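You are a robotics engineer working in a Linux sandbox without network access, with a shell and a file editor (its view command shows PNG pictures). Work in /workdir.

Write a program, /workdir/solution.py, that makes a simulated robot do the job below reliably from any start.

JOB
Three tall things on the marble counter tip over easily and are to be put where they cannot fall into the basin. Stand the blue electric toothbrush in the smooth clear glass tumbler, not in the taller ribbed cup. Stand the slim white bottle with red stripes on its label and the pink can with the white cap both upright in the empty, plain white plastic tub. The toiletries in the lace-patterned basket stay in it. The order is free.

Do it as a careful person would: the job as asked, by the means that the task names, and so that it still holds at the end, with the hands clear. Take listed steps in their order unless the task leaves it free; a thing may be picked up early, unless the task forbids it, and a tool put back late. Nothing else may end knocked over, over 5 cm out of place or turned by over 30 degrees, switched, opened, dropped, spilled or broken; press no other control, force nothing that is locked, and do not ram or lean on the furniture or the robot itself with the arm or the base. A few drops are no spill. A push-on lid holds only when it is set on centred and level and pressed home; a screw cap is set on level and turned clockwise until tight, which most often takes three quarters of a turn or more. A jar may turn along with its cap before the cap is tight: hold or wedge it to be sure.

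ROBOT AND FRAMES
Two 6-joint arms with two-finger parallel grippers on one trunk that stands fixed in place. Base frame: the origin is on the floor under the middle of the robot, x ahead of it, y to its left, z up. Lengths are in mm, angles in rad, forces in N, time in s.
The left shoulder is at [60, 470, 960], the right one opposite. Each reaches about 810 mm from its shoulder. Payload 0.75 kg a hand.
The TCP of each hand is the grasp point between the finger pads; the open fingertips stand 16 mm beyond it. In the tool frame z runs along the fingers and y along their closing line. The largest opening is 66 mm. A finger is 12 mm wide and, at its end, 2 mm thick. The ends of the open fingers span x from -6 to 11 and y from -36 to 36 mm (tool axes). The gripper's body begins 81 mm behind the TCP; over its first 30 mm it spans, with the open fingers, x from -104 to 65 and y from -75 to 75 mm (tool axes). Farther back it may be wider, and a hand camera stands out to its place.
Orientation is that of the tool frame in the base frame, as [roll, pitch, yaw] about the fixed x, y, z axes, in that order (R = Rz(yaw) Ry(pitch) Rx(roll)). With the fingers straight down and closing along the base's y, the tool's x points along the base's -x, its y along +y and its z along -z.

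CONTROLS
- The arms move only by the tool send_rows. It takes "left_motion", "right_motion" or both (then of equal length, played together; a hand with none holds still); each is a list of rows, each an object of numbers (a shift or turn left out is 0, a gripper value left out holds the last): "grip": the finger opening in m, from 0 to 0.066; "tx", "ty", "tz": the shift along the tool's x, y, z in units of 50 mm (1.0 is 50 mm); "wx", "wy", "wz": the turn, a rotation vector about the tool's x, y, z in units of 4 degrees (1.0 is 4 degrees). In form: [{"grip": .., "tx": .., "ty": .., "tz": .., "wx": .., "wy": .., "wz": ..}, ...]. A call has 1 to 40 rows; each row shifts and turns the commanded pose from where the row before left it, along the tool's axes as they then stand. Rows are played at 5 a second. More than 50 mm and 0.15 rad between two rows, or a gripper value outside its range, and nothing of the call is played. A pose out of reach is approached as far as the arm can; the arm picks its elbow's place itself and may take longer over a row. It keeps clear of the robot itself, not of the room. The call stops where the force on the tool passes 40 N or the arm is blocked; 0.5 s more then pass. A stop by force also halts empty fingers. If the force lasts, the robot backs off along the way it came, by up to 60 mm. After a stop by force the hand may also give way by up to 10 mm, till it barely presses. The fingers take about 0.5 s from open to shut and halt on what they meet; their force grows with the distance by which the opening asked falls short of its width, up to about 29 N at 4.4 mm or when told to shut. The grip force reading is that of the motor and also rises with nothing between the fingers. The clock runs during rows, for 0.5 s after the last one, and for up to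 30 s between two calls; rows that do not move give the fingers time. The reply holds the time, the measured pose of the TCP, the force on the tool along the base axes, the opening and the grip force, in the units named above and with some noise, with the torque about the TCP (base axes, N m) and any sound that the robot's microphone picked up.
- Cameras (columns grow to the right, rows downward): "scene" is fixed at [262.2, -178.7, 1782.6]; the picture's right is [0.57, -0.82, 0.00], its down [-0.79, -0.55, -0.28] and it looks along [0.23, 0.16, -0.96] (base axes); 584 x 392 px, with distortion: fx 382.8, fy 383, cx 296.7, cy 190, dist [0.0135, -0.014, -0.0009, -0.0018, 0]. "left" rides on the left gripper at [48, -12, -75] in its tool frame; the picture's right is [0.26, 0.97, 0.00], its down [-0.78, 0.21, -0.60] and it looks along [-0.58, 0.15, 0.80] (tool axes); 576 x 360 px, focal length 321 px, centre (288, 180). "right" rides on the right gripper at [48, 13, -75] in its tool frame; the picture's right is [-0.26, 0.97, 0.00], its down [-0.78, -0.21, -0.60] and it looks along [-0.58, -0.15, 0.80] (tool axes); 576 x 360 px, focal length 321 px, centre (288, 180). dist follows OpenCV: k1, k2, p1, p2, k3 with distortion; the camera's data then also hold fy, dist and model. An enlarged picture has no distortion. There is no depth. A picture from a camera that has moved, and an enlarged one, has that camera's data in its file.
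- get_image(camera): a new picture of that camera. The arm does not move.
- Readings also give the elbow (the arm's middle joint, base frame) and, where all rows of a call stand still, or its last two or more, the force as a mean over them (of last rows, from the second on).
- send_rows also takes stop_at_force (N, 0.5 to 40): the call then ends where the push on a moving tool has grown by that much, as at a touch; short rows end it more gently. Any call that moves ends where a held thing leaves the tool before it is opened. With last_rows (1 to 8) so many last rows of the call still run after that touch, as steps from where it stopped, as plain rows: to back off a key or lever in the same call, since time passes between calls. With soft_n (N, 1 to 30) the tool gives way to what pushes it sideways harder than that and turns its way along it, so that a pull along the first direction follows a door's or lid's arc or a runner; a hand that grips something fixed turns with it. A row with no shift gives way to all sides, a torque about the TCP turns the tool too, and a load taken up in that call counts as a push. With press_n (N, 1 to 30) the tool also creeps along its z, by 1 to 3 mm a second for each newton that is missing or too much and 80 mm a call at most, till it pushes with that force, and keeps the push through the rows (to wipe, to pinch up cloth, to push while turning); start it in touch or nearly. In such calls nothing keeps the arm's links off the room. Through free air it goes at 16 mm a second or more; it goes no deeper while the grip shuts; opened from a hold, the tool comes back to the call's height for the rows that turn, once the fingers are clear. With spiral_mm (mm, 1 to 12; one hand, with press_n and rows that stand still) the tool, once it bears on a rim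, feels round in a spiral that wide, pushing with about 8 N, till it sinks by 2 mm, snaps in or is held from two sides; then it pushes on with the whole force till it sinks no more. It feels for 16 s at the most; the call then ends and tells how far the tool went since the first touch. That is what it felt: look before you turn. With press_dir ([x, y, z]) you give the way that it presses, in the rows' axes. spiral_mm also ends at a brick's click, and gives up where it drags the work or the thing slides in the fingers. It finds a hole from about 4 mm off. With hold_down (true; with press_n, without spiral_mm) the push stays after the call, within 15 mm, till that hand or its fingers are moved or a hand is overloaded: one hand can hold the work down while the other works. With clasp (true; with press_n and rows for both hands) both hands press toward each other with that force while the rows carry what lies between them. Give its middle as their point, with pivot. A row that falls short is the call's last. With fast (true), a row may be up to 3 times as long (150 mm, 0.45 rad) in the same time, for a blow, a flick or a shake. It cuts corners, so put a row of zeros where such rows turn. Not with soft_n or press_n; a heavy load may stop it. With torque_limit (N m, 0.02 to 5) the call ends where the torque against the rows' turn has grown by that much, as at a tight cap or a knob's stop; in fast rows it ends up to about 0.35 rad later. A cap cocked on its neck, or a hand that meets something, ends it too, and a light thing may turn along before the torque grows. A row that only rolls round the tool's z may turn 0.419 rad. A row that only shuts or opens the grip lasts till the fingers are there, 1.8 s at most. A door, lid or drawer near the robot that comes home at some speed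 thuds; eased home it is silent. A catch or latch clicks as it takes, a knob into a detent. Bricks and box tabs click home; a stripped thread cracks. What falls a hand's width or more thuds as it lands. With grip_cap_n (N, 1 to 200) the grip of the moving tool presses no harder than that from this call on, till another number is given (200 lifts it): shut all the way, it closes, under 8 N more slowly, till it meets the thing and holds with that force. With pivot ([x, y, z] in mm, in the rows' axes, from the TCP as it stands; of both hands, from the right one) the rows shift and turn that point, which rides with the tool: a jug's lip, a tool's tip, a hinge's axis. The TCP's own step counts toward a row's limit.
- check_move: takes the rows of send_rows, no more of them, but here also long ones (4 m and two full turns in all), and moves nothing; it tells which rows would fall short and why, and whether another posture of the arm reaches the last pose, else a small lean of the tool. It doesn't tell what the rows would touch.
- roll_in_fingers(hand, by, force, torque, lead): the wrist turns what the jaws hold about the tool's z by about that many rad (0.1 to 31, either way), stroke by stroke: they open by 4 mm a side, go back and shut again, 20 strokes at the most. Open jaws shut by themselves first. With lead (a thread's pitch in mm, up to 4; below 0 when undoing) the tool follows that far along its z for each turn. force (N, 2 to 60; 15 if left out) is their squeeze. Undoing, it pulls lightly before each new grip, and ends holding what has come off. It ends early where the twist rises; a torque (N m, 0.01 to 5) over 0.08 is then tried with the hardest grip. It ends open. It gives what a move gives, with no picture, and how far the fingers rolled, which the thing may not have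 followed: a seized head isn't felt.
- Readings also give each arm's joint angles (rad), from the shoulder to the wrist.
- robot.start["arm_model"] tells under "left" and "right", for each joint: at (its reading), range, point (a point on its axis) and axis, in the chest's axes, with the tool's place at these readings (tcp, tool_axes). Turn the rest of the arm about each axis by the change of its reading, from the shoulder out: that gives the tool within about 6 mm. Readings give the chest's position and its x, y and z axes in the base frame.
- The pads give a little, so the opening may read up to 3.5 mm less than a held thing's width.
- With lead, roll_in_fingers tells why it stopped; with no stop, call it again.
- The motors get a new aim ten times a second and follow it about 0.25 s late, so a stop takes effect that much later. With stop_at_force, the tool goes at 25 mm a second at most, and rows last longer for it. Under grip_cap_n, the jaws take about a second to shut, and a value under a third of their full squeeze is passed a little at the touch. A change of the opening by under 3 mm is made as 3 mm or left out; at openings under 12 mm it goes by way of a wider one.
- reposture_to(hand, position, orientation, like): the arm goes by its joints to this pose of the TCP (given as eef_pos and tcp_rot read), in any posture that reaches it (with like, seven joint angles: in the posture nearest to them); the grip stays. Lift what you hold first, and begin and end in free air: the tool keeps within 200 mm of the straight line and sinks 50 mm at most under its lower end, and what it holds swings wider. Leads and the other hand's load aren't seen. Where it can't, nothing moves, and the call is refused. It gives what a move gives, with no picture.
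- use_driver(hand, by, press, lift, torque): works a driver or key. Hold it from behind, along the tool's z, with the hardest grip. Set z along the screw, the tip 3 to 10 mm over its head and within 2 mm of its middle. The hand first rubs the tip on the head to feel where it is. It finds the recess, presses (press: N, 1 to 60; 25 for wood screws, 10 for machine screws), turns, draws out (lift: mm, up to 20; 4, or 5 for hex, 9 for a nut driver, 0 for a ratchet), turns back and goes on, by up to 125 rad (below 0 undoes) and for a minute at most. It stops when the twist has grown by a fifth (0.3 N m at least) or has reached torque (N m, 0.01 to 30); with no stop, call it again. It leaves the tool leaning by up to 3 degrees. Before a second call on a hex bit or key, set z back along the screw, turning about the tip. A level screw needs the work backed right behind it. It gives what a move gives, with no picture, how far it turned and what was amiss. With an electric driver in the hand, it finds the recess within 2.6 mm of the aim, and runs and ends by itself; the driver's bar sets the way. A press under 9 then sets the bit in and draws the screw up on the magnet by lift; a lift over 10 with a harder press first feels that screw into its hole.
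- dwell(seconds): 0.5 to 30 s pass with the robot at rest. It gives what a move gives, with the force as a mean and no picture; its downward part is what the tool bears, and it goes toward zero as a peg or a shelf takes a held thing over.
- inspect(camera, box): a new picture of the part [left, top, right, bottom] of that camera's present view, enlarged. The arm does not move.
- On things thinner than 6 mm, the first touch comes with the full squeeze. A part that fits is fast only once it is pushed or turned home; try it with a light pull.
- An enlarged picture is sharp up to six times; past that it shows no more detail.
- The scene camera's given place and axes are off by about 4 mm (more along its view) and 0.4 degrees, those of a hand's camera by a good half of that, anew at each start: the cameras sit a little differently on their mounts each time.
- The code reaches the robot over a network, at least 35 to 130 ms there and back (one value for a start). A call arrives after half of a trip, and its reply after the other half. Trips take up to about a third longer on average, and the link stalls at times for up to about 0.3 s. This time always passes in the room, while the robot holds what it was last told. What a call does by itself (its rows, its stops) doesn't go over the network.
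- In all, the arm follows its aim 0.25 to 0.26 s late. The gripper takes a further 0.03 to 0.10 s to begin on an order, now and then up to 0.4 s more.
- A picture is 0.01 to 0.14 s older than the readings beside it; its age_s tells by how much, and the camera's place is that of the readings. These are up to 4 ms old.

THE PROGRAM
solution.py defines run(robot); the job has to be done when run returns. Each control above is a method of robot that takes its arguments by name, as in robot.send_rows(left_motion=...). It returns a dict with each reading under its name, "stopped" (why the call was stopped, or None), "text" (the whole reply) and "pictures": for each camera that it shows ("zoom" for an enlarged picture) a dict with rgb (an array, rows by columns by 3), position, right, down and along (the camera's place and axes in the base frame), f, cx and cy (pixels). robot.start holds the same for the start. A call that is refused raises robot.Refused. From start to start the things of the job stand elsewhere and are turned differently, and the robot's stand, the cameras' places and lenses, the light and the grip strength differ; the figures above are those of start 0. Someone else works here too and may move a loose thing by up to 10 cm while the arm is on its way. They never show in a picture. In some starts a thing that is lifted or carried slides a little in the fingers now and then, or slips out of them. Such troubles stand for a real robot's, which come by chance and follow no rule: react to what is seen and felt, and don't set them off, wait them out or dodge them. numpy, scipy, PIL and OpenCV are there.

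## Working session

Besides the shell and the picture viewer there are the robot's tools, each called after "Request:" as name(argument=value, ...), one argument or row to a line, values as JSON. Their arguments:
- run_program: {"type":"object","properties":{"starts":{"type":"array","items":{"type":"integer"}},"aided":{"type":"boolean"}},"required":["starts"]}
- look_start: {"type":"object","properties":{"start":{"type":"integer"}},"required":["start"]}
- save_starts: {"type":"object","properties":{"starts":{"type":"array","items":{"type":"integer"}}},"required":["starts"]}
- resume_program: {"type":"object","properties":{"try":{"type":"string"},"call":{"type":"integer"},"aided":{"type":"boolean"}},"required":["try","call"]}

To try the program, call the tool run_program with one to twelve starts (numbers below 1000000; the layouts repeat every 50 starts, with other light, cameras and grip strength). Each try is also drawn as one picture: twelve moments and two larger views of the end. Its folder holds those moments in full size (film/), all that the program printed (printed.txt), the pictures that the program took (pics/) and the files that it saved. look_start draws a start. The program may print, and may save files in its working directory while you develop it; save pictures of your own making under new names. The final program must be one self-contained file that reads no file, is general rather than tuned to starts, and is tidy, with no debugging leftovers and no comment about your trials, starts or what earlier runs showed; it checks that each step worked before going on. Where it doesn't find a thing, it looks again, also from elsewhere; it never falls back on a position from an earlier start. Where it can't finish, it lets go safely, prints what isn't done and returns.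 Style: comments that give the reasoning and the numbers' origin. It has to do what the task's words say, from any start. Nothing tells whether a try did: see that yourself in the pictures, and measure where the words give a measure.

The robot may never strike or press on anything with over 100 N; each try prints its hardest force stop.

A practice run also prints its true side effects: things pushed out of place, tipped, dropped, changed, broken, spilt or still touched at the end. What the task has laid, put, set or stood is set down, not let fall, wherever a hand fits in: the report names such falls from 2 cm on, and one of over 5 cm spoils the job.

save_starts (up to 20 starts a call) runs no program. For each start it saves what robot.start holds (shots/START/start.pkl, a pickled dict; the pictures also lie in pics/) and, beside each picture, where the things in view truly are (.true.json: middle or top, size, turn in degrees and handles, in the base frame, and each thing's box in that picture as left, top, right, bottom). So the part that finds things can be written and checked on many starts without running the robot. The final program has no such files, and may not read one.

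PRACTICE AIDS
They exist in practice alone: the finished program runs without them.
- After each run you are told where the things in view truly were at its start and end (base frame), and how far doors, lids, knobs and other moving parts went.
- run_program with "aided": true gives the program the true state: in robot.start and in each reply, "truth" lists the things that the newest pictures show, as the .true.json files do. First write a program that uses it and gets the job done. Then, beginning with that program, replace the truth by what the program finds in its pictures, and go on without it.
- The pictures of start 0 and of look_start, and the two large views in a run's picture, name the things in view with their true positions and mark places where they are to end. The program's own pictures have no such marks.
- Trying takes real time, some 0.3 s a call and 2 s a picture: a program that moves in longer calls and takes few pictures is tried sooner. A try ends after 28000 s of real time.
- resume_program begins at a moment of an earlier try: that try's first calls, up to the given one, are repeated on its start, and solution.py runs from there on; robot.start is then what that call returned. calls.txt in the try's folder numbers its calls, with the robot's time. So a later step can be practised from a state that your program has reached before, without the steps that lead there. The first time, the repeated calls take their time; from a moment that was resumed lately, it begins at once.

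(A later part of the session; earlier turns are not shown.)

```bash
cd /workdir; cat src/k_work.py
```

```text
# ---------------------------------------------------------------------------
# The work
# ---------------------------------------------------------------------------

# How far a hand's camera searches (sideways, along, away): at first by the arm's whole
# error, then by what that changes in a short step.
WIDE, NARROW = (33, 24, 25), (9, 9, 9)
# Least quality of a fit in a hand's picture: half the usual. The bottle is white before
# white, and dull in the hand's shadow.
SIGHTED = {"brush": 0.16, "bottle": 0.08, "can": 0.17}
EMPTY = 2.5  # a smaller opening holds nothing; the brush's neck reads 4 at the least
# High over the counter's front edge, whence the hands' cameras look down on it.
LOOKOUT = {side: np.array([280.0, 130.0 * s, 1180.0, -0.1 * s, 1.35, 0.0])
           for side, s in SIDE.items()}


@dataclass
class Hold:
    """A thing in the fingers (in tool axes), now and as it was taken, at which pose."""
    thing: Thing
    first: Thing
    taken: np.ndarray
    offset: np.ndarray  # from its foot, as the scene camera had it, to the TCP as read

    @property
    def slide(self):
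        return (self.first.foot - self.thing.foot) @ self.first.axis

    def pose_for(self, job):
        """The pose, as the arm reads it, at which the foot stands on the job's spot."""
        pose = np.array([0, 0, 0, job.put[3], *self.taken[4:]])
        # The arm's share of the error turns with the hand, the scene camera's does not.
        offset = turned(self.offset, 0.7 * (pose[3] - self.taken[3]))
        pose[:3] = job.spot + offset - axes_of(pose) @ (self.thing.foot - self.first.foot)
        return pose


def grasp_pose(like, seen):
    """The pose nearest to like whose fingers close square on a thing."""
    under, across, ahead = axes_of(like).T
    # The brush's neck goes a little deeper in, to lie well within the pads.
    point = seen.at(GRIP_HEIGHT[seen.name]) + 3 * (seen.name == "brush") * heading(like[3])
    return np.array([*point, *like[3:5], np.arctan((across @ seen.axis) / (under @ seen.axis))])


class Work:
    def __init__(self, robot):
        self.robot = robot
        self.arms = {side: Arm(robot, side) for side in SIDE}
        self.scene_camera = View(robot.start["pictures"]["scene"])
        self.shift = None
        self.things = {}
        self.failed = []

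    # -- Looking ------------------------------------------------------------

    def counter_view(self):
        """All of the counter that a thing may be on, with room for any shift at first."""
        if self.shift is None:
            return enlarge(self.robot, (300, -450, COUNTER), (820, 430, COUNTER + 220), tiles=2)
        x, y = self.shift
        return enlarge(self.robot, (x + 290, y - 370, COUNTER), (x + 810, y + 320, COUNTER + 220), 2)

    def survey(self):
        """Finds everything afresh, with the arms out of the way."""
        self.park()
        view = self.counter_view()
        if self.shift is None:
            self.shift = find_shift(view)
        known, self.things = self.things, find_things(view, self.shift, self.things)
        keep("survey", view, self)
        for arm in self.arms.values():
            if len(self.things) < len(ENOUGH):
                self.look_with(arm, known)

    def look_with(self, arm, known):
        """Adds what a hand's camera finds of the missing things."""
        try:
            self.travel(arm, LOOKOUT[arm.side], self.solids(arm), FREE)
        except Trouble:
            return
        view = arm.picture()
        keep("lookout", view, self, arm)
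        hand = [part[len(FOREARM_SPHERES) + len(PALM) + 1:] for part in arm_spheres(arm.side, arm.pose)[:2]]
        # This camera is off by some degrees, which shows as another shift of the room.
        shift = find_shift(view)
        error = np.array([*(shift - self.shift), 0])
        expected = {name: thing.moved(error) for name, thing in {**known, **self.things}.items()}
        found = find_things(view, shift, expected, 1 - sphere_mask(view, *hand))
        both = [found[name].foot - self.things[name].foot for name in found.keys() & self.things.keys()]
        error = np.median(both + [error], 0) * [1, 1, 0]
        self.things = {**{name: thing.moved(-error) for name, thing in found.items()}, **self.things}
        self.park()

    def free_view(self, view, arm, pose, load=None):
        """1 where the arm, at a pose, hides nothing in the scene camera's picture."""
        centres, radii, _ = arm_spheres(arm.side, pose, arm.width, load)
        return 1 - sphere_mask(view, centres - arm.error, radii + 10)

    def check_unmoved(self, arm):
        view = self.counter_view()
        now = find_things(view, self.shift, self.things, self.free_view(view, arm, arm.pose))
        keep("pre_scene", view, self, arm)
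        moved = [name for name in now.keys() & self.things.keys()
                 if np.linalg.norm(now[name].foot - self.things[name].foot) > 18]
        if moved:
            self.things.update({name: now[name] for name in moved})
            raise Trouble(f"the {' and the '.join(moved)} moved")

    def vessel_moved(self, arm, hold):
        """Looks at the vessel that the thing is going into, and notes where it is now."""
        old = self.things[HOME[hold.thing.name]]
        view = enlarge(self.robot, old.foot - (170, 170, -40), old.foot + (170, 170, 100))
        seen = self.free_view(view, arm, arm.pose, load_spheres(hold.thing))
        new = find_vessel(view, self.shift, old.name, old, seen)
        keep("hover_scene", view, self, arm)
        if new is None:
            raise Trouble(f"the {old.name} is no longer where it was")
        turn = wrap(2 * (new.yaw - old.yaw)) / 2
        if np.linalg.norm(new.foot - old.foot) < 7 and abs(turn) < 0.1:
            return False
        for name, thing in self.things.items():
            if name in HOME and is_in(thing.foot, old):
                self.things[name] = replace(thing, foot=new.foot + turned(thing.foot - old.foot, turn))
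        self.things[old.name] = new
        return True

    def sight(self, arm, guess, reach):
        view = arm.picture()
        seen, quality = locate_close(view, guess, reach, lean=0.12)
        note("sight", quality, seen, seen.at(GRIP_HEIGHT[seen.name]) - guess.at(GRIP_HEIGHT[seen.name]))
        keep("sight", view, self, arm, seen)
        if quality < SIGHTED[guess.name]:
            raise Trouble(f"the {guess.name} is not before the fingers")
        return seen

    def check_hold(self, arm, hold):
        """Looks whether the thing is still there, and notes how it has slid and swung."""
        view, name = arm.picture(), hold.thing.name
        if arm.width < EMPTY:
            raise Trouble(f"the {name} slipped out")
        # It can only have slid down, and no farther than to its top.
        room = (length_of(name) - GRIP_HEIGHT[name]) / 2
        guess = arm.in_base_axes(hold.first.moved((3 - room) * hold.first.axis))
        seen, quality = locate_close(view, guess, (3, room + 6, 9), lean=0.08)
        keep("held", view, self, arm, seen)
        if quality > SIGHTED[name]:
            seen = arm.in_tool_axes(seen)
            # It turns about the pads; a lean under 3 degrees is the fit's own noise.
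            axis = seen.axis if np.linalg.norm(seen.axis - hold.first.axis) > 0.05 else hold.first.axis
            pivot = hold.first.at(-hold.first.foot @ hold.first.axis)
            hold.thing = Thing(name, pivot + (seen.foot @ seen.axis) * axis, axis)
        note("hold", quality, hold.thing, hold.slide, np.degrees(hold.thing.axis - hold.first.axis), arm.width)

    # -- Moving -------------------------------------------------------------

    def solids(self, arm, without=()):
        """What is in the way, placed as this arm's readings have it."""
        solids = gather(fixtures(self.shift), self.things, without)
        solids[:, :3] += arm.error
        return solids

    def way(self, arm, goal, solids, hold=None, urgent=False):
        """A clear path from where the tool is; a held thing stays upright on it."""
        load = load_spheres(hold.thing) if hold else None
        opening = arm.width if hold else OPEN
        path, gap = route(arm.side, arm.pose, goal, solids, opening, load, tilt=not hold)
        ends = clearance(arm.side, path[[0, -1]], solids, opening, load)[0]
        note("way", gap, None, ends)
        if gap < min(5, ends.min() - 3) and not urgent:
            raise Trouble("there is no clear way")
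        return path

    def follow(self, arm, path, pace, **options):
        # The command leads the tool. That lead is given up on the way, but for some of
        # its upward part, as an arm that hangs low may go on doing so.
        lead = arm.aim - path[0]
        kept = shifted(np.zeros(6), np.clip(lead[2], 0, 12) * UP * (pace == CARRY))
        arm.follow(path + np.linspace(lead, kept, len(path)), pace, **options)

    def travel(self, arm, goal, solids, pace, urgent=False):
        self.follow(arm, self.way(arm, goal, solids, urgent=urgent), pace, grip=OPEN)

    def park(self):
        for side, arm in self.arms.items():
            for _ in range(3):
                if path_steps(np.array([arm.pose, PARK[side]]))[0] < 70:
                    break
                try:
                    if self.shift is None:
                        # Nothing has been seen yet: first back from the counter, over all on it.
                        x, y, z, yaw, _, roll = arm.aim
                        arm.go(np.array([x - 70, y, max(z, PARK[side][2]), yaw, 1.4, roll]), FREE)
                        arm.go(PARK[side], FREE, grip=OPEN)
                    else:
                        self.travel(arm, PARK[side], self.solids(arm), FREE, urgent=True)
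                except Stopped as stop:
                    print(stop)
            arm.error = np.zeros(3)

    def rise(self, arm, height):
        """Goes straight up. Friction may swallow the first 35 mm of the command."""
        goal = raised(arm.side, arm.pose, height + 5)
        for _ in range(4):
            arm.step_to(goal)
            trace("rise", arm)
            if arm.pose[2] > goal[2] - 10:
                return
        raise Trouble("the arm does not rise")

    def withdraw(self, arm, width):
        """Opens, and draws the fingers back the way they came in."""
        arm.grip(width, rows=4)
        trace("open", arm)
        # A little upward, since friction lets the hand sag as it draws in.
        arm.shift(8 * UP - STAND_OFF * way_in(arm.pose))
        trace("back", arm)

    # -- Taking and setting down --------------------------------------------

    def approach(self, arm, job):
        """Brings the open fingers round a thing, steered by the hand's camera."""
        seen, height = self.things[job.name], GRIP_HEIGHT[job.name]
        for count in range(9):
            seen = self.sight(arm, seen, NARROW if count else WIDE)
            arm.error = seen.at(height) - self.things[job.name].at(height)
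            goal = grasp_pose(job.take, seen)
            miss = goal - arm.pose
            trace("approach", arm, miss)
            ahead, aside, up = np.abs(turned(miss[:3], -goal[3]))
            # Friction may not let the hand come to rest any nearer: in time, less will do.
            if max(ahead / 4, aside / 3, up / 5, abs(miss[5]) / 0.03) < (1 if count < 6 else 2):
                return seen
            # At 42 mm the tips are still clear of the can; at 16 they are beside its middle.
            distance = 42 if ahead > 52 or (ahead > 28 and aside > 5) else 16 if ahead > 28 else 0
            arm.step_to(backed_off(goal, distance))
        raise Trouble("the hand does not get to its place")

    def take(self, arm, job):
        self.travel(arm, backed_off(job.take, STAND_OFF), self.solids(arm), FREE)
        self.check_unmoved(arm)
        try:
            seen = self.approach(arm, job)
            # Closing centres the thing between the pads and sets it square to them.
            held = arm.in_tool_axes(seen)
            axis = unit(held.axis * [1, 0, 1])
            point = held.at(GRIP_HEIGHT[job.name])
            held = Thing(job.name, point * [1, 0, 1] - GRIP_HEIGHT[job.name] * axis, axis)
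            taken = shifted(arm.pose, point[1] * axes_of(arm.pose)[:, 1])
            arm.grip(0, rows=8)
            trace("shut", arm)
            width = 2 * radius_at(job.name, GRIP_HEIGHT[job.name])
            if not max(width - 8, EMPTY) < arm.width < width + 9:
                raise Trouble(f"the fingers did not close on the {job.name}")
        except Trouble:
            self.withdraw(arm, OPEN)
            raise
        return Hold(held, held, taken, taken[:3] - self.things[job.name].foot)

    def carry(self, arm, job, hold):
        """Brings the thing over the job's spot; gives the job, which a moved vessel changes."""
        to_vessel, looked, stops = job.spot[2] > COUNTER + 1, False, 0
        for _ in range(8):
            hover = shifted(hold.pose_for(job), rise_over(job.name, job.spot) * UP)
            miss = hover - arm.pose
            # Over a vessel it must be high enough to move sideways; else any height will do.
            if np.linalg.norm(miss * [1, 1, to_vessel, HAND, HAND, HAND]) < 30:
                return job
            path = self.way(arm, hover, self.solids(arm, [job.name]), hold)
            if to_vessel and not looked:
                path, looked = path[:self.last_look(arm, hold, path) + 1], True
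            try:
                if len(path) > 1:
                    self.follow(arm, path, CARRY)
            except Stopped as stop:
                stops += 1
                if stops > 2 or arm.width < EMPTY:
                    raise
                print(stop)
            trace("carried", arm)
            self.check_hold(arm, hold)
            if to_vessel and self.vessel_moved(arm, hold):
                solids = gather(fixtures(self.shift), self.things, [job.name])
                job, looked = redirected(job, spots_for(job.name, self.things), solids), False
                if job is None:
                    raise Trouble("the vessel has moved out of this hand's reach")
        raise Trouble("the hand does not get to its place")

    def last_look(self, arm, hold, path):
        """The last point of a path, short of the rim, at which the vessel is in sight."""
        vessel, load = self.things[HOME[hold.thing.name]], load_spheres(hold.thing)
        rim = self.scene_camera.project(rim_of(vessel))
        for index in range(len(path) - 1, 0, -3):
            foot = path[index, :3] + axes_of(path[index]) @ hold.thing.foot - arm.error
            near = np.linalg.norm((rim_of(vessel) - foot)[..., :2], axis=-1).min() < 40
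            if not near and not is_in(foot, vessel):
                if sample(self.free_view(self.scene_camera, arm, path[index], load), rim).mean() > 0.6:
                    return index
        return 0

    def sink(self, arm, goal):
        """Goes down to goal or beyond, till the command goes on and the soft arm does not."""
        pushed = 0.0
        for _ in range(30):
            left = arm.pose[2] - goal[2]
            # The higher up, the likelier a halt is mere friction; 40 mm of push are 16 N.
            if pushed > np.clip(10 + 2 * left, 12, 40) or left < -20:
                break
            step = (goal - arm.pose) * (0.7 if left > 6 and not pushed else 0)
            step[2] = -np.clip(left / 2.5, 5, 16)
            height = arm.pose[2]
            arm.go(arm.aim + step)
            sunk = height - arm.pose[2]
            pushed = 0.0 if sunk > -0.3 * step[2] else pushed - step[2] - sunk
            trace("lower", arm, arm.pose - goal, pushed)
        if pushed:
            arm.shift(pushed * UP)  # else the hand would drop as it lets go
        return pushed > 0

    def lower(self, arm, job, hold):
        borne = self.sink(arm, hold.pose_for(job))
        self.check_hold(arm, hold)
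        if not borne or abs(arm.pose[2] - hold.pose_for(job)[2]) > 17:
            raise Trouble(f"the {job.name} does not come to stand at its place")

    def set_down(self, arm, job, hold):
        """Carries the thing to its spot, stands it there and looks whether it stays."""
        job = self.carry(arm, job, hold)
        self.lower(arm, job, hold)
        guess = arm.in_base_axes(hold.thing)
        self.things[job.name] = Thing(job.name, job.spot, UP)
        self.withdraw(arm, release_width(job.name))
        return guess

    def aside(self, job):
        """The job with the free marble nearest to the thing's old place for its end."""
        origin = at_height(self.things[job.name].foot, 0)
        solids = gather(fixtures(self.shift), self.things, [job.name])
        if gap_to(solids, origin[None] + 45 * UP, 0) > 26:
            return replace(job, put=shifted(job.take, origin - self.things[job.name].foot))
        places = free_places(self.shift, 50)
        places = places[(gap_to(solids, places[:, None] + 45 * UP, 0) > 40)
                        & (marble_depth(places, self.shift) > 40)]
        for place in places[np.argsort(np.linalg.norm(places - origin, axis=-1))[:400:5]]:
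            if other := redirected(job, [place], solids):
                return other
        raise Trouble("there is no free place in reach")

    def give_up(self, arm, job, hold):
        """Stands the thing on free marble, or else lowers it till it rests, and lets go."""
        try:
            if arm.width > EMPTY:
                foot = arm.in_base_axes(hold.thing).foot - arm.error
                vessel = self.things[HOME[job.name]]
                under_hover = rim_of(vessel)[0, 0, 2] + HOVER - foot[2]
                if under_hover > 0 and is_in(foot, vessel, margin=-30):
                    self.rise(arm, under_hover)
                return self.set_down(arm, self.aside(job), hold)
        except Trouble as trouble:
            print(trouble)
        foot = arm.in_base_axes(hold.thing).foot - arm.error
        self.things[job.name] = Thing(job.name, footing(foot, self.things), UP)
        if arm.width > EMPTY:
            self.sink(arm, shifted(arm.pose, self.things[job.name].foot - foot))
        self.withdraw(arm, OPEN)

    def move(self, job):
        arm = self.arms[job.side]
        hold = self.take(arm, job)
        try:
            self.rise(arm, LIFT)
            self.check_hold(arm, hold)
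            # So near the counter, a new grip costs little; a second slide could lose it.
            if hold.slide > 8 and sum(other.name == job.name for other in self.failed) < 2:
                raise Trouble(f"the {job.name} slid in the fingers")
            guess = self.set_down(arm, job, hold)
        except Trouble as trouble:
            note("TROUBLE " + str(trouble), 0, None)
            self.give_up(arm, job, hold)
            raise
        seen = self.sight(arm, guess, (20, 12, 20))
        self.things[job.name] = self.things[job.name].moved((seen.foot - guess.foot) * [1, 1, 0])

    # -- The whole job ------------------------------------------------------

    def undone(self):
        return [name for name, home in HOME.items()
                if not ({name, home} <= self.things.keys()
                        and is_in(self.things[name].foot, self.things[home]))]

    def next_job(self):
        todo = [name for name in self.undone() if {name, HOME[name]} <= self.things.keys()]

        def cost(job):
            # What has gone wrong is rather tried another way.
            alike = [(o.name, o.side, o.take[4]) == (job.name, job.side, job.take[4])
                     for o in self.failed]
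            return job.cost + 0.15 * sum(alike) ** 2

        return min(plan(todo, fixtures(self.shift), self.things), key=cost, default=None)

    def do(self):
        self.survey()
        idle = 0
        while self.undone() and len(self.failed) < 9 and idle < 3:
            job = self.next_job()
            if job is None:
                idle += 1
            else:
                note("JOB " + job.name + " " + job.side, job.cost, None, job.take[:3], np.degrees(job.take[3:5]), job.put[:3], np.degrees(job.put[3]))
                try:
                    self.move(job)
                except Trouble as trouble:
                    print(f"{trouble}; looking again")
                    self.failed.append(job)
            self.survey()
        for name in self.undone():
            print(f"Not done: the {name} is not seen standing in the {HOME[name]}.")


def run(robot):
    Work(robot).do()
```

```bash
cd /workdir; cat src/f_cam.py src/g_fit.py src/h_hand.py
```

```text
# ---------------------------------------------------------------------------
# Pictures
# ---------------------------------------------------------------------------

GRAIN = 0.03  # a change of log brightness per pixel that grain and soft shade stay under


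class View:
    """A picture with its camera: a pinhole, as enlarged and hand pictures are."""

    def __init__(self, picture):
        self.rgb = picture["rgb"]
        self.position = np.asarray(picture["position"], float)
        self.axes = np.array([picture["right"], picture["down"], picture["along"]], float)
        self.f = picture["f"]
        self.centre = np.array([picture["cx"], picture["cy"]]) - 0.5  # in array indices
        self.size = np.array(self.rgb.shape[1::-1])

    def project(self, points):
        local = (points - self.position) @ self.axes.T
        return local[..., :2] / np.maximum(local[..., 2:], 1.0) * self.f + self.centre

    def pixels_per_mm(self, point):
        return self.f / np.linalg.norm(point - self.position)

    @cached_property
    def tints(self):
        """Logarithms of red and blue over green, which the light's strength leaves alone.

        They are about (0, 0) for white, (0.35, -0.35) for the marble, (0.9, 0) for the
        can and (-0.6, 0.45) for the brush; colour casts move them by 0.07. The third
        is 0 for what is as dark as the robot, and 1 for what is lighter.
        """
        image = np.log(cv2.GaussianBlur(self.rgb.astype(np.float32), (0, 0), 0.8) + 8)
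        return image[..., 0] - image[..., 1], image[..., 2] - image[..., 1], ramp(image.max(-1), 3.5, 4.2)

    @cached_property
    def colours(self):
        """How white, pink and blue each pixel is, from 0 to 1; nothing counts as bare."""
        red, blue, lit = self.tints
        return np.dstack([ramp(np.hypot(red, blue), 0.42, 0.22) * lit,
                          ramp(red + blue, 0.2, 0.4) * ramp(red, 0.1, 0.25),
                          ramp(blue - red, 0.3, 0.6), np.zeros_like(lit)])

    @cached_property
    def marble(self):
        red, blue, lit = self.tints
        return ramp(red - blue, 0.25, 0.45) * ramp(-blue, 0.08, 0.18) * lit

    @cached_property
    def edges(self):
        """Each pixel's edge as (cos, sin) of its normal's doubled angle.

        It is 1 long on the crest of any clear edge, faint or strong, so that a white
        cap before grey tiles counts as much as a black finger does.
        """
        image = np.log(self.rgb.astype(np.float32) + 16)
        # Taking off a wider blur leaves little of the soft shading on round things.
        image = cv2.GaussianBlur(image, (0, 0), 0.7) - cv2.GaussianBlur(image, (0, 0), 3.0)
        gy, gx = np.gradient(image, axis=(0, 1))
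        xx, yy, xy = (gx * gx).mean(-1), (gy * gy).mean(-1), (gx * gy).mean(-1)
        crest = cv2.dilate(xx + yy, np.ones((7, 7))) + GRAIN ** 2
        return np.dstack([xx - yy, 2 * xy]) / crest[..., None]

    @cached_property
    def busy(self):
        return cv2.GaussianBlur(np.linalg.norm(self.edges, axis=-1), (0, 0), 5)

    def blurred_edges(self, blur):
        """The edges, widened for a rough search; their crests stay 1 high."""
        return cv2.GaussianBlur(self.edges, (0, 0), blur) * np.float32(np.hypot(1, blur))


def sample(image, pixels):
    """The image at pixels of shape (n, m, 2); 0 outside of it."""
    return cv2.remap(image, pixels.astype(np.float32), None, cv2.INTER_LINEAR)


def enlarge(robot, low, high, tiles=1):
    """The scene camera's view of a box, pieced together from tiles x tiles enlargements."""
    whole = View(robot.start["pictures"]["scene"])
    pixels = whole.project(grid(*zip(low, high)))
    first = np.clip(pixels.min(0), 0, whole.size - 40)
    last = np.clip(pixels.max(0), first + 40, whole.size)
    step = (last - first) / tiles
    parts = []
    for cell in itertools.product(range(tiles), repeat=2):
        box = np.concatenate([np.maximum(first + step * cell - 3, 0),
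                              np.minimum(first + step * cell + step + 3, whole.size)])
        parts.append(robot.inspect(camera="scene", box=[int(b) for b in box])["pictures"]["zoom"])
    if tiles == 1:
        return View(parts[0])
    f = min(part["f"] for part in parts)
    centre = (whole.centre - first) * f / whole.f
    size = tuple(int(n) for n in (last - first) * f / whole.f)
    rgb = np.zeros(size[::-1] + (3,), np.uint8)
    for part in map(View, parts):
        scale = f / part.f
        move = np.column_stack([scale * np.eye(2), centre - scale * part.centre])
        inside = cv2.warpAffine(np.full(part.rgb.shape[:2], 255, np.uint8), move, size) == 255
        rgb[inside] = cv2.warpAffine(part.rgb, move, size)[inside]
    return View({**parts[0], "rgb": rgb, "f": f, "cx": centre[0] + 0.5, "cy": centre[1] + 0.5})


# ---------------------------------------------------------------------------
# Fitting shapes to a picture. A shape is drawn for many guesses at once, as
# strokes, which should lie on edges, and patches, which should show a colour.
# ---------------------------------------------------------------------------

class Lathe:
    """How a round thing looks. Angles round its axis count from the camera's side."""

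    def __init__(self, name):
        profile = PROFILE[name]
        knots = np.vstack([(0, 0), profile, (profile[-1, 0], 0)]).astype(float)
        sides = np.diff(knots, axis=0)
        self.knots = knots[:-1]
        self.normals = unit(sides[:, ::-1] * [-1, 1]) + [0, 1e-9]  # (along, outward)
        # Either half of the outline climbs each band of the profile at the angle where
        # that turns away from the camera, and runs round the knots from band to band.
        # A stroke's end is (height, radius, band, other band, share of the other's angle).
        strokes, patches = [], []
        for band, (knot, side) in enumerate(zip(knots, sides)):
            length = np.linalg.norm(side)
            turn = np.linalg.det(self.normals[[band, band - 1]])
            if band and turn > 0:
                cuts = np.linspace(0, 1, 2 + int(knot[1] / 4 * min(1, 2 * turn)))
                strokes += [[(*knot, band - 1, band, t) for t in pair]
                            for pair in zip(cuts, cuts[1:])]
            if side[0] > 0:
                cuts = np.linspace(0, 1, 2 + int(length / 7))
                strokes += [[(*(knot + t * side), band, band, 0) for t in pair]
                            for pair in zip(cuts, cuts[1:])]
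            count = 1 + int(length / 18)
            for t in (np.arange(count) + 0.5) / count if band else ():
                height, radius = knot + t * side
                patches += [(height, radius, band, share, length / count)
                            for share in (-0.7, -0.24, 0.24, 0.7)]
        weights = [1.0] * len(strokes)
        for height, weight in SEAMS[name]:
            # The angle of band 0, the foot's underside, stands for 0 here. A seam round
            # the very top runs the other way, as it encloses the bright top face.
            band = np.searchsorted(profile[:, 0], height)
            cuts = np.linspace(0, 1, 6)[::1 if height == length_of(name) else -1]
            strokes += [[(height, radius_at(name, height), 0, band, t) for t in pair]
                        for pair in zip(cuts, cuts[1:])]
            weights += [weight] * 5
        self.stroke_table, self.weights = np.array(strokes), np.array(weights)
        self.patch_table = np.array(patches)
        tops, colours = map(np.array, zip(*PAINT[name]))
        self.stroke_colours = colours[np.searchsorted(tops, self.stroke_table[:, 0, 0])]
        self.patch_colours = colours[np.searchsorted(tops, self.patch_table[:, 0])]
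        self.plain = self.patch_table[:, 0] > PLAIN_FROM[name]

    def seen_from(self, eye, foot, axis):
        """The things' own axes, the eye in them, and the angle where each band turns away."""
        along = ((eye - foot) * axis).sum(-1, keepdims=True)
        toward = eye - foot - along * axis
        apart = np.linalg.norm(toward, axis=-1, keepdims=True) + 1e-6
        frame = np.stack([axis, toward / apart, np.cross(axis, toward) / apart], 1)
        slope = self.normals[:, 0] / self.normals[:, 1]
        cone = self.knots[:, 1] - slope * (along - self.knots[:, 0])
        limits = np.arccos(np.clip(cone / apart, -1, 1))
        limits[:, 0] = 0
        return frame, along, apart, limits

    @staticmethod
    def points(foot, frame, height, radius, angle):
        local = np.stack([np.broadcast_to(height, angle.shape), radius * np.cos(angle),
                          radius * np.sin(angle)], -1)
        return foot[:, None] + local @ frame

    def strokes(self, eye, foot, axis):
        frame, along, _, limits = self.seen_from(eye, foot, axis)
        height, radius, first, second, share = self.stroke_table.reshape(-1, 5).T
        angle = limits[:, first.astype(int)] * (1 - share) + limits[:, second.astype(int)] * share
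        # A band that faces the camera all round, or nowhere, has no outline.
        shown = (first != second) | ((angle > 0) & (angle < np.pi))
        # Except from well above, a seam round the very top is the outline itself.
        shown &= (first > 0) | (height < self.knots[-1, 0]) | (along > height + 200)
        right, left = (self.points(foot, frame, height, radius, s * angle) for s in (1, -1))
        starts = np.hstack([right[:, ::2], left[:, 1::2]])
        ends = np.hstack([right[:, 1::2], left[:, ::2]])
        weights = np.tile(shown[:, ::2] * self.weights, 2)
        return starts, ends, weights, np.tile(self.stroke_colours, 2)

    def patches(self, eye, foot, axis):
        frame, along, apart, limits = self.seen_from(eye, foot, axis)
        height, radius, band, share, length = self.patch_table.T
        limit, normal = limits[:, band.astype(int)], self.normals[band.astype(int)]
        angle = limit * share
        facing = normal[:, 0] * (along - height) + normal[:, 1] * (apart * np.cos(angle) - radius)
        area = np.maximum(facing, 0) * length * radius * limit
        area /= area.sum(-1, keepdims=True) + 1e-9
        return self.points(foot, frame, height, radius, angle), area, self.patch_colours


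LATHES = {name: Lathe(name) for name in PROFILE}


def pick(found, colours):
    return found[:, np.arange(len(colours)), colours]


class Judge:
    """Tells how well shapes fit a picture, forgiving about blur pixels of misfit.

    The last four are numbers or maps over the picture: how much an edge, a white
    and a blue pixel count there, and whether the view is free.
    """

    def __init__(self, view, blur, edge=1.0, white=1.0, blue=1.0, seen=1.0):
        self.view, self.blur = view, blur
        inside = np.pad(np.ones(view.size[::-1] - 12, np.float32), 6)  # the border is no edge
        ones = np.ones_like(inside)
        self.edges = np.dstack([view.blurred_edges(blur) * (ones * edge)[..., None], inside * seen])
        colours = view.colours * np.dstack([ones * white, ones, ones * blue, ones])
        self.colours = cv2.GaussianBlur(colours, (0, 0), blur)
        # Seen at a grazing angle, as along an outline, pink and blue turn pale.
        self.rims = np.maximum(self.colours, self.colours[..., :1] * np.float32([1, 0.6, 0.6, 0]))

    def outline(self, starts, ends, weight, colours, doubt=60):
        """How much of the strokes lies on edges and parts their colour from another.

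        Strokes run anticlockwise round their colour. doubt pixels of them are taken to
        fail, so that no short piece wins by chance. Also gives the share in sight.
        """
        a, b = self.view.project(starts), self.view.project(ends)
        dx, dy = np.moveaxis(b - a, -1, 0)
        length = np.hypot(dx, dy) + 1e-6
        middle, outward = (a + b) / 2, np.stack([-dy, dx], -1) / length[..., None]
        found = sample(self.edges, middle)
        edge = ((dy * dy - dx * dx) * found[..., 0] - 2 * dx * dy * found[..., 1]) / length ** 2
        near = 1.5 + self.blur
        inner, outer, beyond = (pick(sample(self.rims, middle + d * outward), colours)
                                for d in (-near, near, near + 6))
        # White in shade may be duller than what is round it. Pink and blue must not go on
        # beyond, else a highlight within them would pass for their outline.
        step = np.where(np.equal(colours, WHITE), np.maximum(inner - outer, 0),
                        inner - np.maximum(outer, beyond))
        length = length * weight + 1e-9
        seen = length * found[..., 2]
        matched = (seen * (np.minimum(edge, 1) + 0.7 * step)).sum(-1)
        return matched / (seen.sum(-1) + doubt), seen.sum(-1) / length.sum(-1)

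    def paint(self, points, area, colours):
        """How much of what is in sight of the patches shows their colours."""
        pixels = self.view.project(points)
        area = area * sample(self.edges, pixels)[..., 2]
        return (area * pick(sample(self.colours, pixels), colours)).sum(-1) / (area.sum(-1) + 0.1)

    def clutter(self, points, area):
        """How full of edges the picture is at those of the patches that are in sight."""
        pixels = self.view.project(points)
        area = area * sample(self.edges, pixels)[..., 2]
        return (area * sample(self.view.busy, pixels)).sum(-1) / (area.sum(-1) + 0.01)


def in_parts(score, guesses):
    return np.concatenate([score(guesses[i:i + 2000]) for i in range(0, len(guesses), 2000)])


def best_apart(guesses, scores, apart, count):
    """The best guesses, each differing from all better ones by more than apart."""
    order = np.argsort(-scores)[:4000]
    picks = []
    while len(order) and len(picks) < count:
        picks.append(guesses[order[0]])
        order = order[(np.abs(guesses[order] - picks[-1]) > apart).any(-1)]
    return np.array(picks)


def climb(score, guesses, spread, rounds):
    """Improves each guess by random tries; gives them and their scores, best first.

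    The cloud of tries takes on the shape of its best ones, and so follows ridges.
    """
    rng = np.random.default_rng(0)
    count, size = guesses.shape
    cloud = np.tile(np.diag(np.square(spread, dtype=float)), (count, 1, 1))
    for _ in range(rounds):
        steps = rng.standard_normal((count, 64, size)) @ np.linalg.cholesky(cloud).swapaxes(1, 2)
        steps[:, 0] = 0
        scores = score((guesses[:, None] + steps).reshape(-1, size)).reshape(count, -1)
        elite = np.take_along_axis(steps, np.argsort(-scores)[:, :8, None], 1)
        guesses = guesses + np.average(elite, 1, 0.7 ** np.arange(8))
        cloud = 0.45 * cloud + 0.55 * elite.swapaxes(1, 2) @ elite / 8
    scores = score(guesses)
    return guesses[np.argsort(-scores)], -np.sort(-scores)


# ---------------------------------------------------------------------------
# Seeing a thing between the fingers
# ---------------------------------------------------------------------------

def locate_close(view, guess, reach, lean):
    """Fits a thing near to a guess in a hand's picture; gives it and the fit's quality.

    reach is how far to search sideways, along the thing and away from the camera.
    The result is as the arm's readings have it, so that their errors cancel.
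    """
    lathe, height = LATHES[guess.name], GRIP_HEIGHT[guess.name]
    centre = guess.at(height)
    away = unit(centre - view.position)
    sideways = unit(np.cross(guess.axis, away))
    moves = np.array([sideways, guess.axis, away])
    leans = np.array([sideways, np.cross(sideways, guess.axis)])

    def place(g):
        axis = unit(guess.axis + g[:, 3:] @ leans)
        return centre + g[:, :3] @ moves - height * axis, axis

    def scorer(blur):
        judge = Judge(view, blur, white=0.25)  # the tiles and the basket are white too

        def score(g):
            foot, axis = place(g)
            points, area, _ = lathe.patches(view.position, foot, axis)
            return (judge.outline(*lathe.strokes(view.position, foot, axis), doubt=250)[0]
                    - 0.7 * judge.clutter(points, area * lathe.plain)
                    - 0.02 * ((g / [*reach, lean, lean / 2]) ** 2).sum(-1))
        return score

    # Each step moves the outline by 5 to 7 pixels.
    steps = np.array([0.022, 0.022, 0.075, 0, 0]) * np.linalg.norm(centre - view.position) + [0, 0, 0, 0.05, 0.03]
    guesses = grid(*[step * np.arange(-int(r / step), int(r / step) + 1)
                     for r, step in zip([*reach, lean, 0], steps)])
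    rough = scorer(4.0)
    guesses = best_apart(guesses, in_parts(rough, guesses), 1.5 * steps, 12)
    guesses, _ = climb(scorer(2.5), guesses, steps / 2, 5)
    guesses, scores = climb(scorer(0.8), guesses[:4], steps / 4, 14)
    foot, axis = place(guesses[:1])
    return Thing(guess.name, foot[0], axis[0]), scores[0]
```

```bash
cd /workdir; cat src/i_scene.py; cat dev/hooks.py dev/build.py dev/show.py dev/logs.py dev/ed.py
```

```text
# ---------------------------------------------------------------------------
# Finding the room and the things in the scene camera's picture
# ---------------------------------------------------------------------------

def rounded_box(half, corner, count):
    """Points round a rectangle with round corners, anticlockwise; the last is the first."""
    angles = np.radians(np.arange(16) // 4 * 90 + np.arange(16) % 4 * 30)
    signs = np.repeat([(1, 1), (-1, 1), (-1, -1), (1, -1)], 4, 0)
    knots = signs * (np.asarray(half) - corner) + corner * heading(angles)[:, :2]
    knots = np.vstack([knots, knots[:1]])
    way = np.concatenate([[0], np.cumsum(np.linalg.norm(np.diff(knots, axis=0), axis=1))])
    return np.column_stack([np.interp(np.linspace(0, way[-1], count), way, c) for c in knots.T])


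RING = heading(np.linspace(0, 2 * np.pi, 48, endpoint=False))
LIP = rounded_box(TUB_HALF, TUB_CORNER, 60)
INNER_LIP = rounded_box(TUB_HALF - 7.2, TUB_CORNER - 6, 60)


def at_height(spots, height):
    return np.pad(spots[..., :2], [(0, 0)] * (spots.ndim - 1) + [(0, 1)],
                  constant_values=COUNTER + height)


def placed(outline, spots, height):
    """An outline (k, 2) set at each (x, y, yaw), at a height over the counter."""
    along, across = heading(spots[:, 2:3]), heading(spots[:, 2:3] + np.pi / 2)
    return at_height(spots[:, None], height) + outline[:, :1] * along + outline[:, 1:] * across


def rim_of(vessel):
    outline = (LIP + INNER_LIP) / 2 if vessel.name == "tub" else GLASS_RADIUS * RING[:, :2]
    return placed(outline, np.array([[*vessel.foot[:2], vessel.yaw]]), RIM[vessel.name])


def prism_points(solid):
    x, y, top, hx, hy, yaw, radius, wall = solid
    ring = rounded_box(np.array([hx, hy]) + radius + wall, radius + wall, 60)
    return np.vstack([placed(ring, np.array([[x, y, yaw]]), h) for h in (0, top - COUNTER)])


def band_points(thing):
    """Points round each band of a tall thing."""
    across = np.linalg.svd(thing.axis[None])[2][1:]
    rings = [thing.at(h) + (r + 2) * RING[::3, :2] @ across for h, r in PROFILE[thing.name]]
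    return [np.array(pair) for pair in zip(rings, rings[1:])]


def hull_mask(view, bodies):
    """1 where the picture shows any of the bodies, each given by points round it."""
    mask = np.zeros(view.rgb.shape[:2], np.float32)
    for points in bodies:
        pixels = np.clip(view.project(points.reshape(-1, 3)), -9999, 9999).astype(np.int32)
        cv2.fillConvexPoly(mask, cv2.convexHull(pixels), 1)
    return mask


def sphere_mask(view, centres, radii):
    mask = np.zeros(view.rgb.shape[:2], np.float32)
    sizes = radii * view.f / np.linalg.norm(centres - view.position, axis=-1)
    for pixel, size in zip(view.project(centres).clip(-9999, 9999).astype(int), sizes):
        cv2.circle(mask, tuple(map(int, pixel)), int(size), 1, -1)
    return mask


def marble_depth(points, shift):
    """How far points lie inside the marble's edges."""
    points = points[..., :2] - shift
    p = points[..., None, :] - MARBLE_EDGE[:-1]
    side = np.diff(MARBLE_EDGE, axis=0)
    share = np.clip((p * side).sum(-1) / (side * side).sum(-1), 0, 1)
    to_edge = np.linalg.norm(p - share[..., None] * side, axis=-1).min(-1)
    front = np.interp(points[..., 1], *MARBLE_EDGE[:1:-1, ::-1].T)
    inside = (points[..., 0] > front) & (points < MARBLE_EDGE[1]).all(-1)
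    to_basin = (np.linalg.norm((points - BASIN) / BASIN_HALF, axis=-1) - 1) * BASIN_HALF.mean()
    return np.minimum(np.where(inside, to_edge, -to_edge), to_basin)


def free_places(shift, margin):
    """Points on the marble, 10 mm apart, and at least margin from the fixtures."""
    places = grid(np.arange(250, 840, 10), np.arange(-450, 320, 10), [COUNTER]) + [*shift, 0]
    clear = gap_to(fixtures(shift), places[:, None] + (margin + 1) * UP, 0) > margin
    return places[clear & (marble_depth(places, shift) > 0)]


def find_shift(view):
    """The room's shift against the robot: that which lays the marble's edges on theirs."""
    points = grid(np.arange(220, 870, 7), np.arange(-480, 345, 7), [COUNTER])
    depth = marble_depth(points, 0)
    points, sign = points[np.abs(depth) < 14], np.sign(depth[np.abs(depth) < 14])
    marble = cv2.GaussianBlur(view.marble, (0, 0), 2) - np.float32(0.5)

    def score(shifts):
        return sample(marble, view.project(at_height(points[:, :2] + shifts[:, None], 0))) @ sign

    shifts = grid(np.arange(-80, 81, 8), np.arange(-200, 201, 8))
    return climb(score, best_apart(shifts, score(shifts), 20, 3), [4, 4], 5)[0][0]


def find_tub(view, shift, places, seen):
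    """The tub near one of the places, and its score: a white lip with two edges."""
    inside = np.vstack([LIP[::2] * 0.95, LIP[::4] * 0.6])
    weights = backdrop(view, shift, None)

    def scorer(blur):
        judge = Judge(view, blur, *weights, seen)

        def score(spots):
            total = 0.4 * judge.paint(placed(inside, spots, RIM["tub"]), 1 / len(inside),
                                      [WHITE] * len(inside))
            for ring, colour, weight in ((LIP, WHITE, 0.5), (INNER_LIP, BARE, 0.3)):
                points = placed(ring, spots, RIM["tub"])
                fit, sight = judge.outline(points[:, :-1], points[:, 1:], 1, [colour] * 59, 200)
                total += weight * fit
            return total * sight ** 0.2
        return score

    pixels = view.pixels_per_mm(places.mean(0))
    spots = np.vstack([places * [1, 1, 0] + yaw * UP for yaw in np.radians(np.arange(0, 180, 12))])
    spots = best_apart(spots, in_parts(scorer(5 * pixels), spots), [15, 15, 0.4], 8)
    spots, _ = climb(scorer(2 * pixels), spots, [4, 4, 0.08], 5)
    spots, scores = climb(scorer(0.8), spots[:3], [1.5, 1.5, 0.02], 8)
    return Thing("tub", at_height(spots[0], 0), UP, spots[0, 2]), scores[0]


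def find_glass(view, places, seen):
    """The tumbler near one of the places, and its score: its rim is a thin dark ring.

    The ribbed cup's rim is not dark, nor is it of this size.
    """
    light = np.log(view.rgb[..., 0].astype(np.float32) + 16)  # the marble is lightest in red
    image = np.dstack([cv2.GaussianBlur(light, (0, 0), 0.8), np.ones_like(light) * seen])

    def score(spots):
        middle = at_height(spots[:, None], RIM["glass"])
        inner, ring, outer = (sample(image, view.project(middle + (GLASS_RADIUS + d) * RING))
                              for d in (-3.5, 0, 3.5))
        darker = np.clip((np.minimum(inner, outer) - ring)[..., 0] / 0.25, -1, 1)
        return (darker * ring[..., 1]).sum(-1) / (ring[..., 1].sum(-1) + 12)

    # The ring is 3 mm wide, so the search goes in steps of 2.5.
    spots = (places[:, None, :2] + grid(*[np.arange(-3.75, 4, 2.5)] * 2)).reshape(-1, 2)
    spots, scores = climb(score, best_apart(spots, in_parts(score, spots), 10, 3), [1, 1], 5)
    return Thing("glass", at_height(spots[0], 0), UP), scores[0]


def behind_tub(tub, eye, points):
    """Whether the tub's wall is in the way: the sight line crosses it once below the lip."""
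    share = np.maximum(COUNTER + RIM["tub"] - points[..., 2:], 0) / (eye[2] - points[..., 2:])
    inside, over = ((np.abs(in_tub_axes(tub, p)) < TUB_HALF).all(-1)
                    for p in (points, points + share * (eye - points)))
    return inside != over


def footing(spots, things):
    """The points under the spots on which a thing would stand: counter or vessel's floor."""
    feet = at_height(spots, 0)
    for name in FLOOR.keys() & things.keys():
        feet[..., 2] += FLOOR[name] * is_in(feet, things[name])
    return feet


def backdrop(view, shift, tub):
    """How much an edge, a white and a blue pixel tell of a tall thing, over the picture."""
    edge = view.project(at_height(MARBLE_EDGE + shift, 0)).astype(np.int32)
    marble = cv2.fillPoly(np.zeros_like(view.marble), [edge], 1)
    basin = hull_mask(view, [at_height(RING[:, :2] * BASIN_HALF + BASIN + shift, 0)])
    clutter = hull_mask(view, map(prism_points, fixtures(shift, walls=False)))
    white = (0.4 + 0.6 * marble * (1 - basin)) * (1 - 0.8 * clutter)
    if tub:
        # Inside it, only the caps are as bright as its lip.
        light = cv2.GaussianBlur(view.rgb[..., 1].astype(np.float32), (0, 0), 0.8)
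        lip = float(np.quantile(sample(light, view.project(rim_of(tub))), 0.8)) + 1
        inside = hull_mask(view, map(prism_points, solids_of(tub)))
        white = np.where(inside, ramp(light / lip, 0.5, 0.95), white)
    return 1 - 0.6 * clutter, white, 1 - clutter  # the basket holds blue things too


def shape_fit(judge, name, foot, axis, tub):
    """Scores guesses at a tall thing in the scene; also gives the share in sight."""
    lathe, eye = LATHES[name], judge.view.position
    starts, ends, weight, colours = lathe.strokes(eye, foot, axis)
    points, area, paints = lathe.patches(eye, foot, axis)
    area = area * np.isin(paints, (PINK, BLUE))  # not white, which glare on the marble is too
    if tub:
        weight = weight * ~behind_tub(tub, eye, starts)
        area = area * ~behind_tub(tub, eye, points)
    outline, sight = judge.outline(starts, ends, weight, colours)
    # Little of the colour shows from straight above, but nothing else has any of it.
    paint = np.interp(judge.paint(points, area, paints), (0.01, 0.06, 1), (0, 0.17, 0.45))
    return (outline + paint) * np.sqrt(sight), sight


def find_standing(judges, name, places, things, last):
    """The likeliest place of an upright thing, and its score. last is where it was."""
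    def scorer(judge):
        def score(spots):
            feet = footing(spots, things)
            fit, sight = shape_fit(judge, name, feet, np.tile(UP, (len(feet), 1)), things.get("tub"))
            if last is None:
                return fit
            # Where it was, less proof will do, and none if that place is hidden.
            apart = np.linalg.norm(spots - last.foot[:2], axis=-1)
            return fit + (0.12 + 0.25 * (1 - sight)) * ramp(apart, 25, 10) - 1e-4 * apart.clip(0, 25)
        return score

    rough, fine = map(scorer, judges)
    spots = (places[:, None, :2] + grid([-2.5, 2.5], [-2.5, 2.5])).reshape(-1, 2)
    spots, scores = climb(fine, best_apart(spots, in_parts(rough, spots), 7, 24), [2, 2], 6)
    return Thing(name, footing(spots[0], things), UP), scores[0]


# Scores that pass, about midway between the things' own and the best of anything else.
ENOUGH = {"tub": 0.52, "glass": 0.32, "brush": 0.3, "bottle": 0.3, "can": 0.36}


def find_vessel(view, shift, name, last, seen):
    """A vessel, or None. If the place where it last stood is hidden, it is still there."""
    places = free_places(shift, 30)
    hidden = last and np.mean(seen) < 1 and sample(seen, view.project(rim_of(last))).mean() < 0.6
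    if hidden:
        places = places[np.linalg.norm(places - last.foot, axis=-1) < 135]  # 10 cm and some
    if name == "tub":
        thing, score = find_tub(view, shift, places, seen)
    else:
        thing, score = find_glass(view, places, seen)
    note(name, score, thing, hidden)
    return thing if score > ENOUGH[name] else last if hidden else None


def find_things(view, shift, known, seen=1.0):
    """The things that the picture shows where seen is 1. known is where they were."""
    things = {name: vessel for name in RIM
              if (vessel := find_vessel(view, shift, name, known.get(name), seen))}
    weights = backdrop(view, shift, things.get("tub"))
    places = free_places(shift, 10)
    blurs = 2 * view.pixels_per_mm(places.mean(0)), 0.8
    # From above, one white cap is much like another: the surest thing is taken first,
    # and its part of the picture is then left out for the others.
    while names := [name for name in PROFILE if name not in things]:
        judges = [Judge(view, blur, *weights, seen) for blur in blurs]
        found = [find_standing(judges, name, places, things, known.get(name)) for name in names]
        thing, score = max(found, key=lambda pair: pair[1] / ENOUGH[pair[0].name])
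        note(thing.name, score, thing)
        if score < ENOUGH[thing.name]:
            break
        things[thing.name] = thing
        seen = seen * (1 - hull_mask(view, band_points(thing)))
    return things





# ---- development hooks ----
import pickle, builtins, time, traceback
NAMES={'electric toothbrush':'brush','colour developer bottle':'bottle','hair mousse can':'can','white plastic tub':'tub','tooth glass':'glass'}
OUT=[]; LOG=[]; SHORT=[]; REC=[None]
class Rec:
    def __init__(s,r): s.r=r; s.start=r.start; s.Refused=r.Refused; s.T={}; s.t=0; s.n=0; s.F={}; s.note(r.start)
    def note(s,rep):
        s.now={}; s.t=rep.get('t') or s.t
        for k in SIDE:
            if k+'_wrist_force' in rep: s.F[k]=rep[k+'_wrist_force']
        for x in rep.get('truth') or []:
            if x['name']=='tooth glass' and 'top' in x: x={**x,'centre':[*x['top'][:2],941.],'foot_top_z':[x['top'][2]-12,987.],'tilt':0}
            if 'foot_top_z' in x: s.T[NAMES.get(x['name'],x['name'])]=x; s.now[NAMES.get(x['name'],x['name'])]=x
    def __getattr__(s,n):
        def f(**k):
            rep=getattr(s.r,n)(**k); s.n+=1; s.note(rep)
            if rep.get('stopped'): OUT.append(f'   STOP {rep["stopped"]}')
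            for l in rep['text'].split('\n'):
                if 'sound' in l or 'reach' in l or 'heard' in l: OUT.append('   TXT '+l); SHORT.append(f'{s.n}:'+l[:60])
            return rep
        return f
def _f(x):
    if isinstance(x,Thing): return f'{x.name}@{x.foot.round(1)} ax{np.degrees(x.axis[:2]).round(1)}'+(f' yaw{np.degrees(x.yaw):.0f}' if x.name=='tub' else '')
    if isinstance(x,np.ndarray): return str((x*([1,1,1,57.3,57.3,57.3] if x.shape==(6,) else 1)).round(1))
    if isinstance(x,(float,np.floating)): return f'{x:.2f}'
    return str(x)
def _truth(name):
    x=REC[0].now.get(name)
    return f' T{x["centre"]} tilt {x["tilt"]} z{x["foot_top_z"]}' if x else ''
CUR=[None]
def print(*a): s=' '.join(map(str,a)); OUT.append('PRINT '+s); SHORT.append(f'{REC[0].n}:'+s)
def note(tag,*a):
    if tag.startswith('JOB'): CUR[0]=tag.split()[1]
    OUT.append(f'{tag} '+' '.join(_f(x) for x in a if x is not None)+_truth(tag if tag in ENOUGH else CUR[0]))
def trace(tag,arm,*a):
    OUT.append(f'  {REC[0].n} t{REC[0].t} {tag:8s} {_f(arm.pose)} lead{_f((arm.aim-arm.pose)[:3])} w{arm.width} F{REC[0].F[arm.side]} '+' '.join(map(_f,a))+_truth(CUR[0]))
def keep(tag,view,work,arm=None,seen=None):
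    d={k:view.__dict__[k] for k in ('rgb','position','axes','f','centre','size')}
    th=lambda t:(t.name,t.foot.copy(),t.axis.copy(),t.yaw)
    LOG.append(dict(tag=tag,n=REC[0].n,name=CUR[0],view=d,truth={k:dict(v) for k,v in REC[0].T.items()},now=list(REC[0].now),side=arm and arm.side,poses={s:a.pose.copy() for s,a in work.arms.items()},width=arm and arm.width,error=arm and arm.error.copy(),shift=work.shift,things={k:th(t) for k,t in work.things.items()},seen=seen and th(seen)))
_run=run
def run(robot):
    np.set_printoptions(suppress=True,linewidth=200)
    REC[0]=robot=Rec(robot); t0=time.process_time()
    try:
        if 'before' in globals(): before(robot)
        _run(robot)
    except Exception:
        OUT.append(traceback.format_exc()); SHORT.append(traceback.format_exc()[-500:])
    finally:
        pickle.dump(LOG,open('log.pkl','wb')); open('trace.txt','w').write('\n'.join(OUT))
        builtins.print(f'cpu {time.process_time()-t0:.0f}',' | '.join(SHORT)[:900])
import sys,glob,re
s=''.join(open(f).read() for f in sorted(glob.glob('/workdir/src/[a-z]_*.py')))
if sys.argv[1]=='final':
    s=re.sub(r'(?m)^ *(note|keep|trace)\(.*\n','',s)
    s=s.replace('except Trouble as trouble:\n            self.give_up','except Trouble:\n            self.give_up')
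else:
    s+=open('/workdir/dev/hooks.py').read()
    for extra in sys.argv[2:]: s+=open('/workdir/dev/'+extra).read()
compile(s,'solution.py','exec')
open('/workdir/solution.py','w').write(s); print(len(s.splitlines()),'lines')
from logs import *
from thand import overlay
import sys
def T(t): return Thing(*t)
def draw(e,crop=None):
    v=e['view']; im=v.rgb.copy()
    if e['seen'] is not None: return overlay(v,T(e['seen']),im)
    for k,t in e['things'].items():
        t=T(t)
        if k in PROFILE: overlay(v,t,im)
        else:
            for p in v.project(rim_of(t))[0]: cv2.circle(im,tuple((p*8).astype(int)),6,(0,255,0),-1,cv2.LINE_AA,3)
    return im
if __name__=='__main__':
    L=loadlog('/workdir/runs/'+sys.argv[1])
    if len(sys.argv)==2:
        print(' '.join(f"{i}:{e['tag']}({e['n']})" for i,e in enumerate(L))); sys.exit()
    idx=[int(a) for a in sys.argv[2:]]; hand=L[idx[0]]['tag'] in ('sight','held','lookout')
    w,h=(576,360) if hand else (800,640)
    ims=[fitto(np.ascontiguousarray(draw(L[i])[::-1,::-1]) if L[i]['tag'] in('sight','held','lookout') else draw(L[i]),w,h,f"{i} {L[i]['tag']}") for i in idx]
    cv2.imwrite('/tmp/show.png',mont(ims,min(len(ims),3 if hand else 2)))
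from lib import *; loadlib('abcdefghi',globals())
import pickle,glob,os
from montage import mont
def mk(d):
    v=View.__new__(View); v.__dict__.update(d); return v
def loadlog(path): 
    L=pickle.load(open(path+'/log.pkl','rb'))
    for e in L: e['view']=mk(e['view']); e['run']=path.split('/')[-1].replace('start','')
    return L
def paths(pat='00[678]'): return [p for p in sorted(glob.glob(f'/workdir/runs/{pat}_*')) if os.path.exists(p+'/log.pkl') and os.path.getsize(p+'/log.pkl')>5e6]
def entries(tags,names=None,pat='00[678]'):
    for p in paths(pat):
        for e in loadlog(p):
            if e['tag'] in tags and (names is None or e['name'] in names): yield e
def fitto(rgb,w,h,txt=''):
    k=min(w/rgb.shape[1],h/rgb.shape[0]); x=cv2.resize(rgb[:,:,::-1],None,fx=k,fy=k,interpolation=cv2.INTER_AREA if k<1 else cv2.INTER_CUBIC)
    im=np.zeros((h,w,3),np.uint8); im[:x.shape[0],:x.shape[1]]=x[:h,:w]; cv2.putText(im,txt,(3,15),0,0.5,(0,255,0),1); return im
class F:
    def __init__(s,p): s.p='/workdir/src/'+p; s.s=open(s.p).read()
    def __enter__(s): return s
    def __exit__(s,t,*a):
        if t is None: open(s.p,'w').write(s.s)
    def rep(s,a,b):
        assert s.s.count(a)==1,(s.s.count(a),a)
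        s.s=s.s.replace(a,b)
    def between(s,a,b,new):
        i=s.s.index(a); j=s.s.index(b,i); s.s=s.s[:i]+new+s.s[j:]
```

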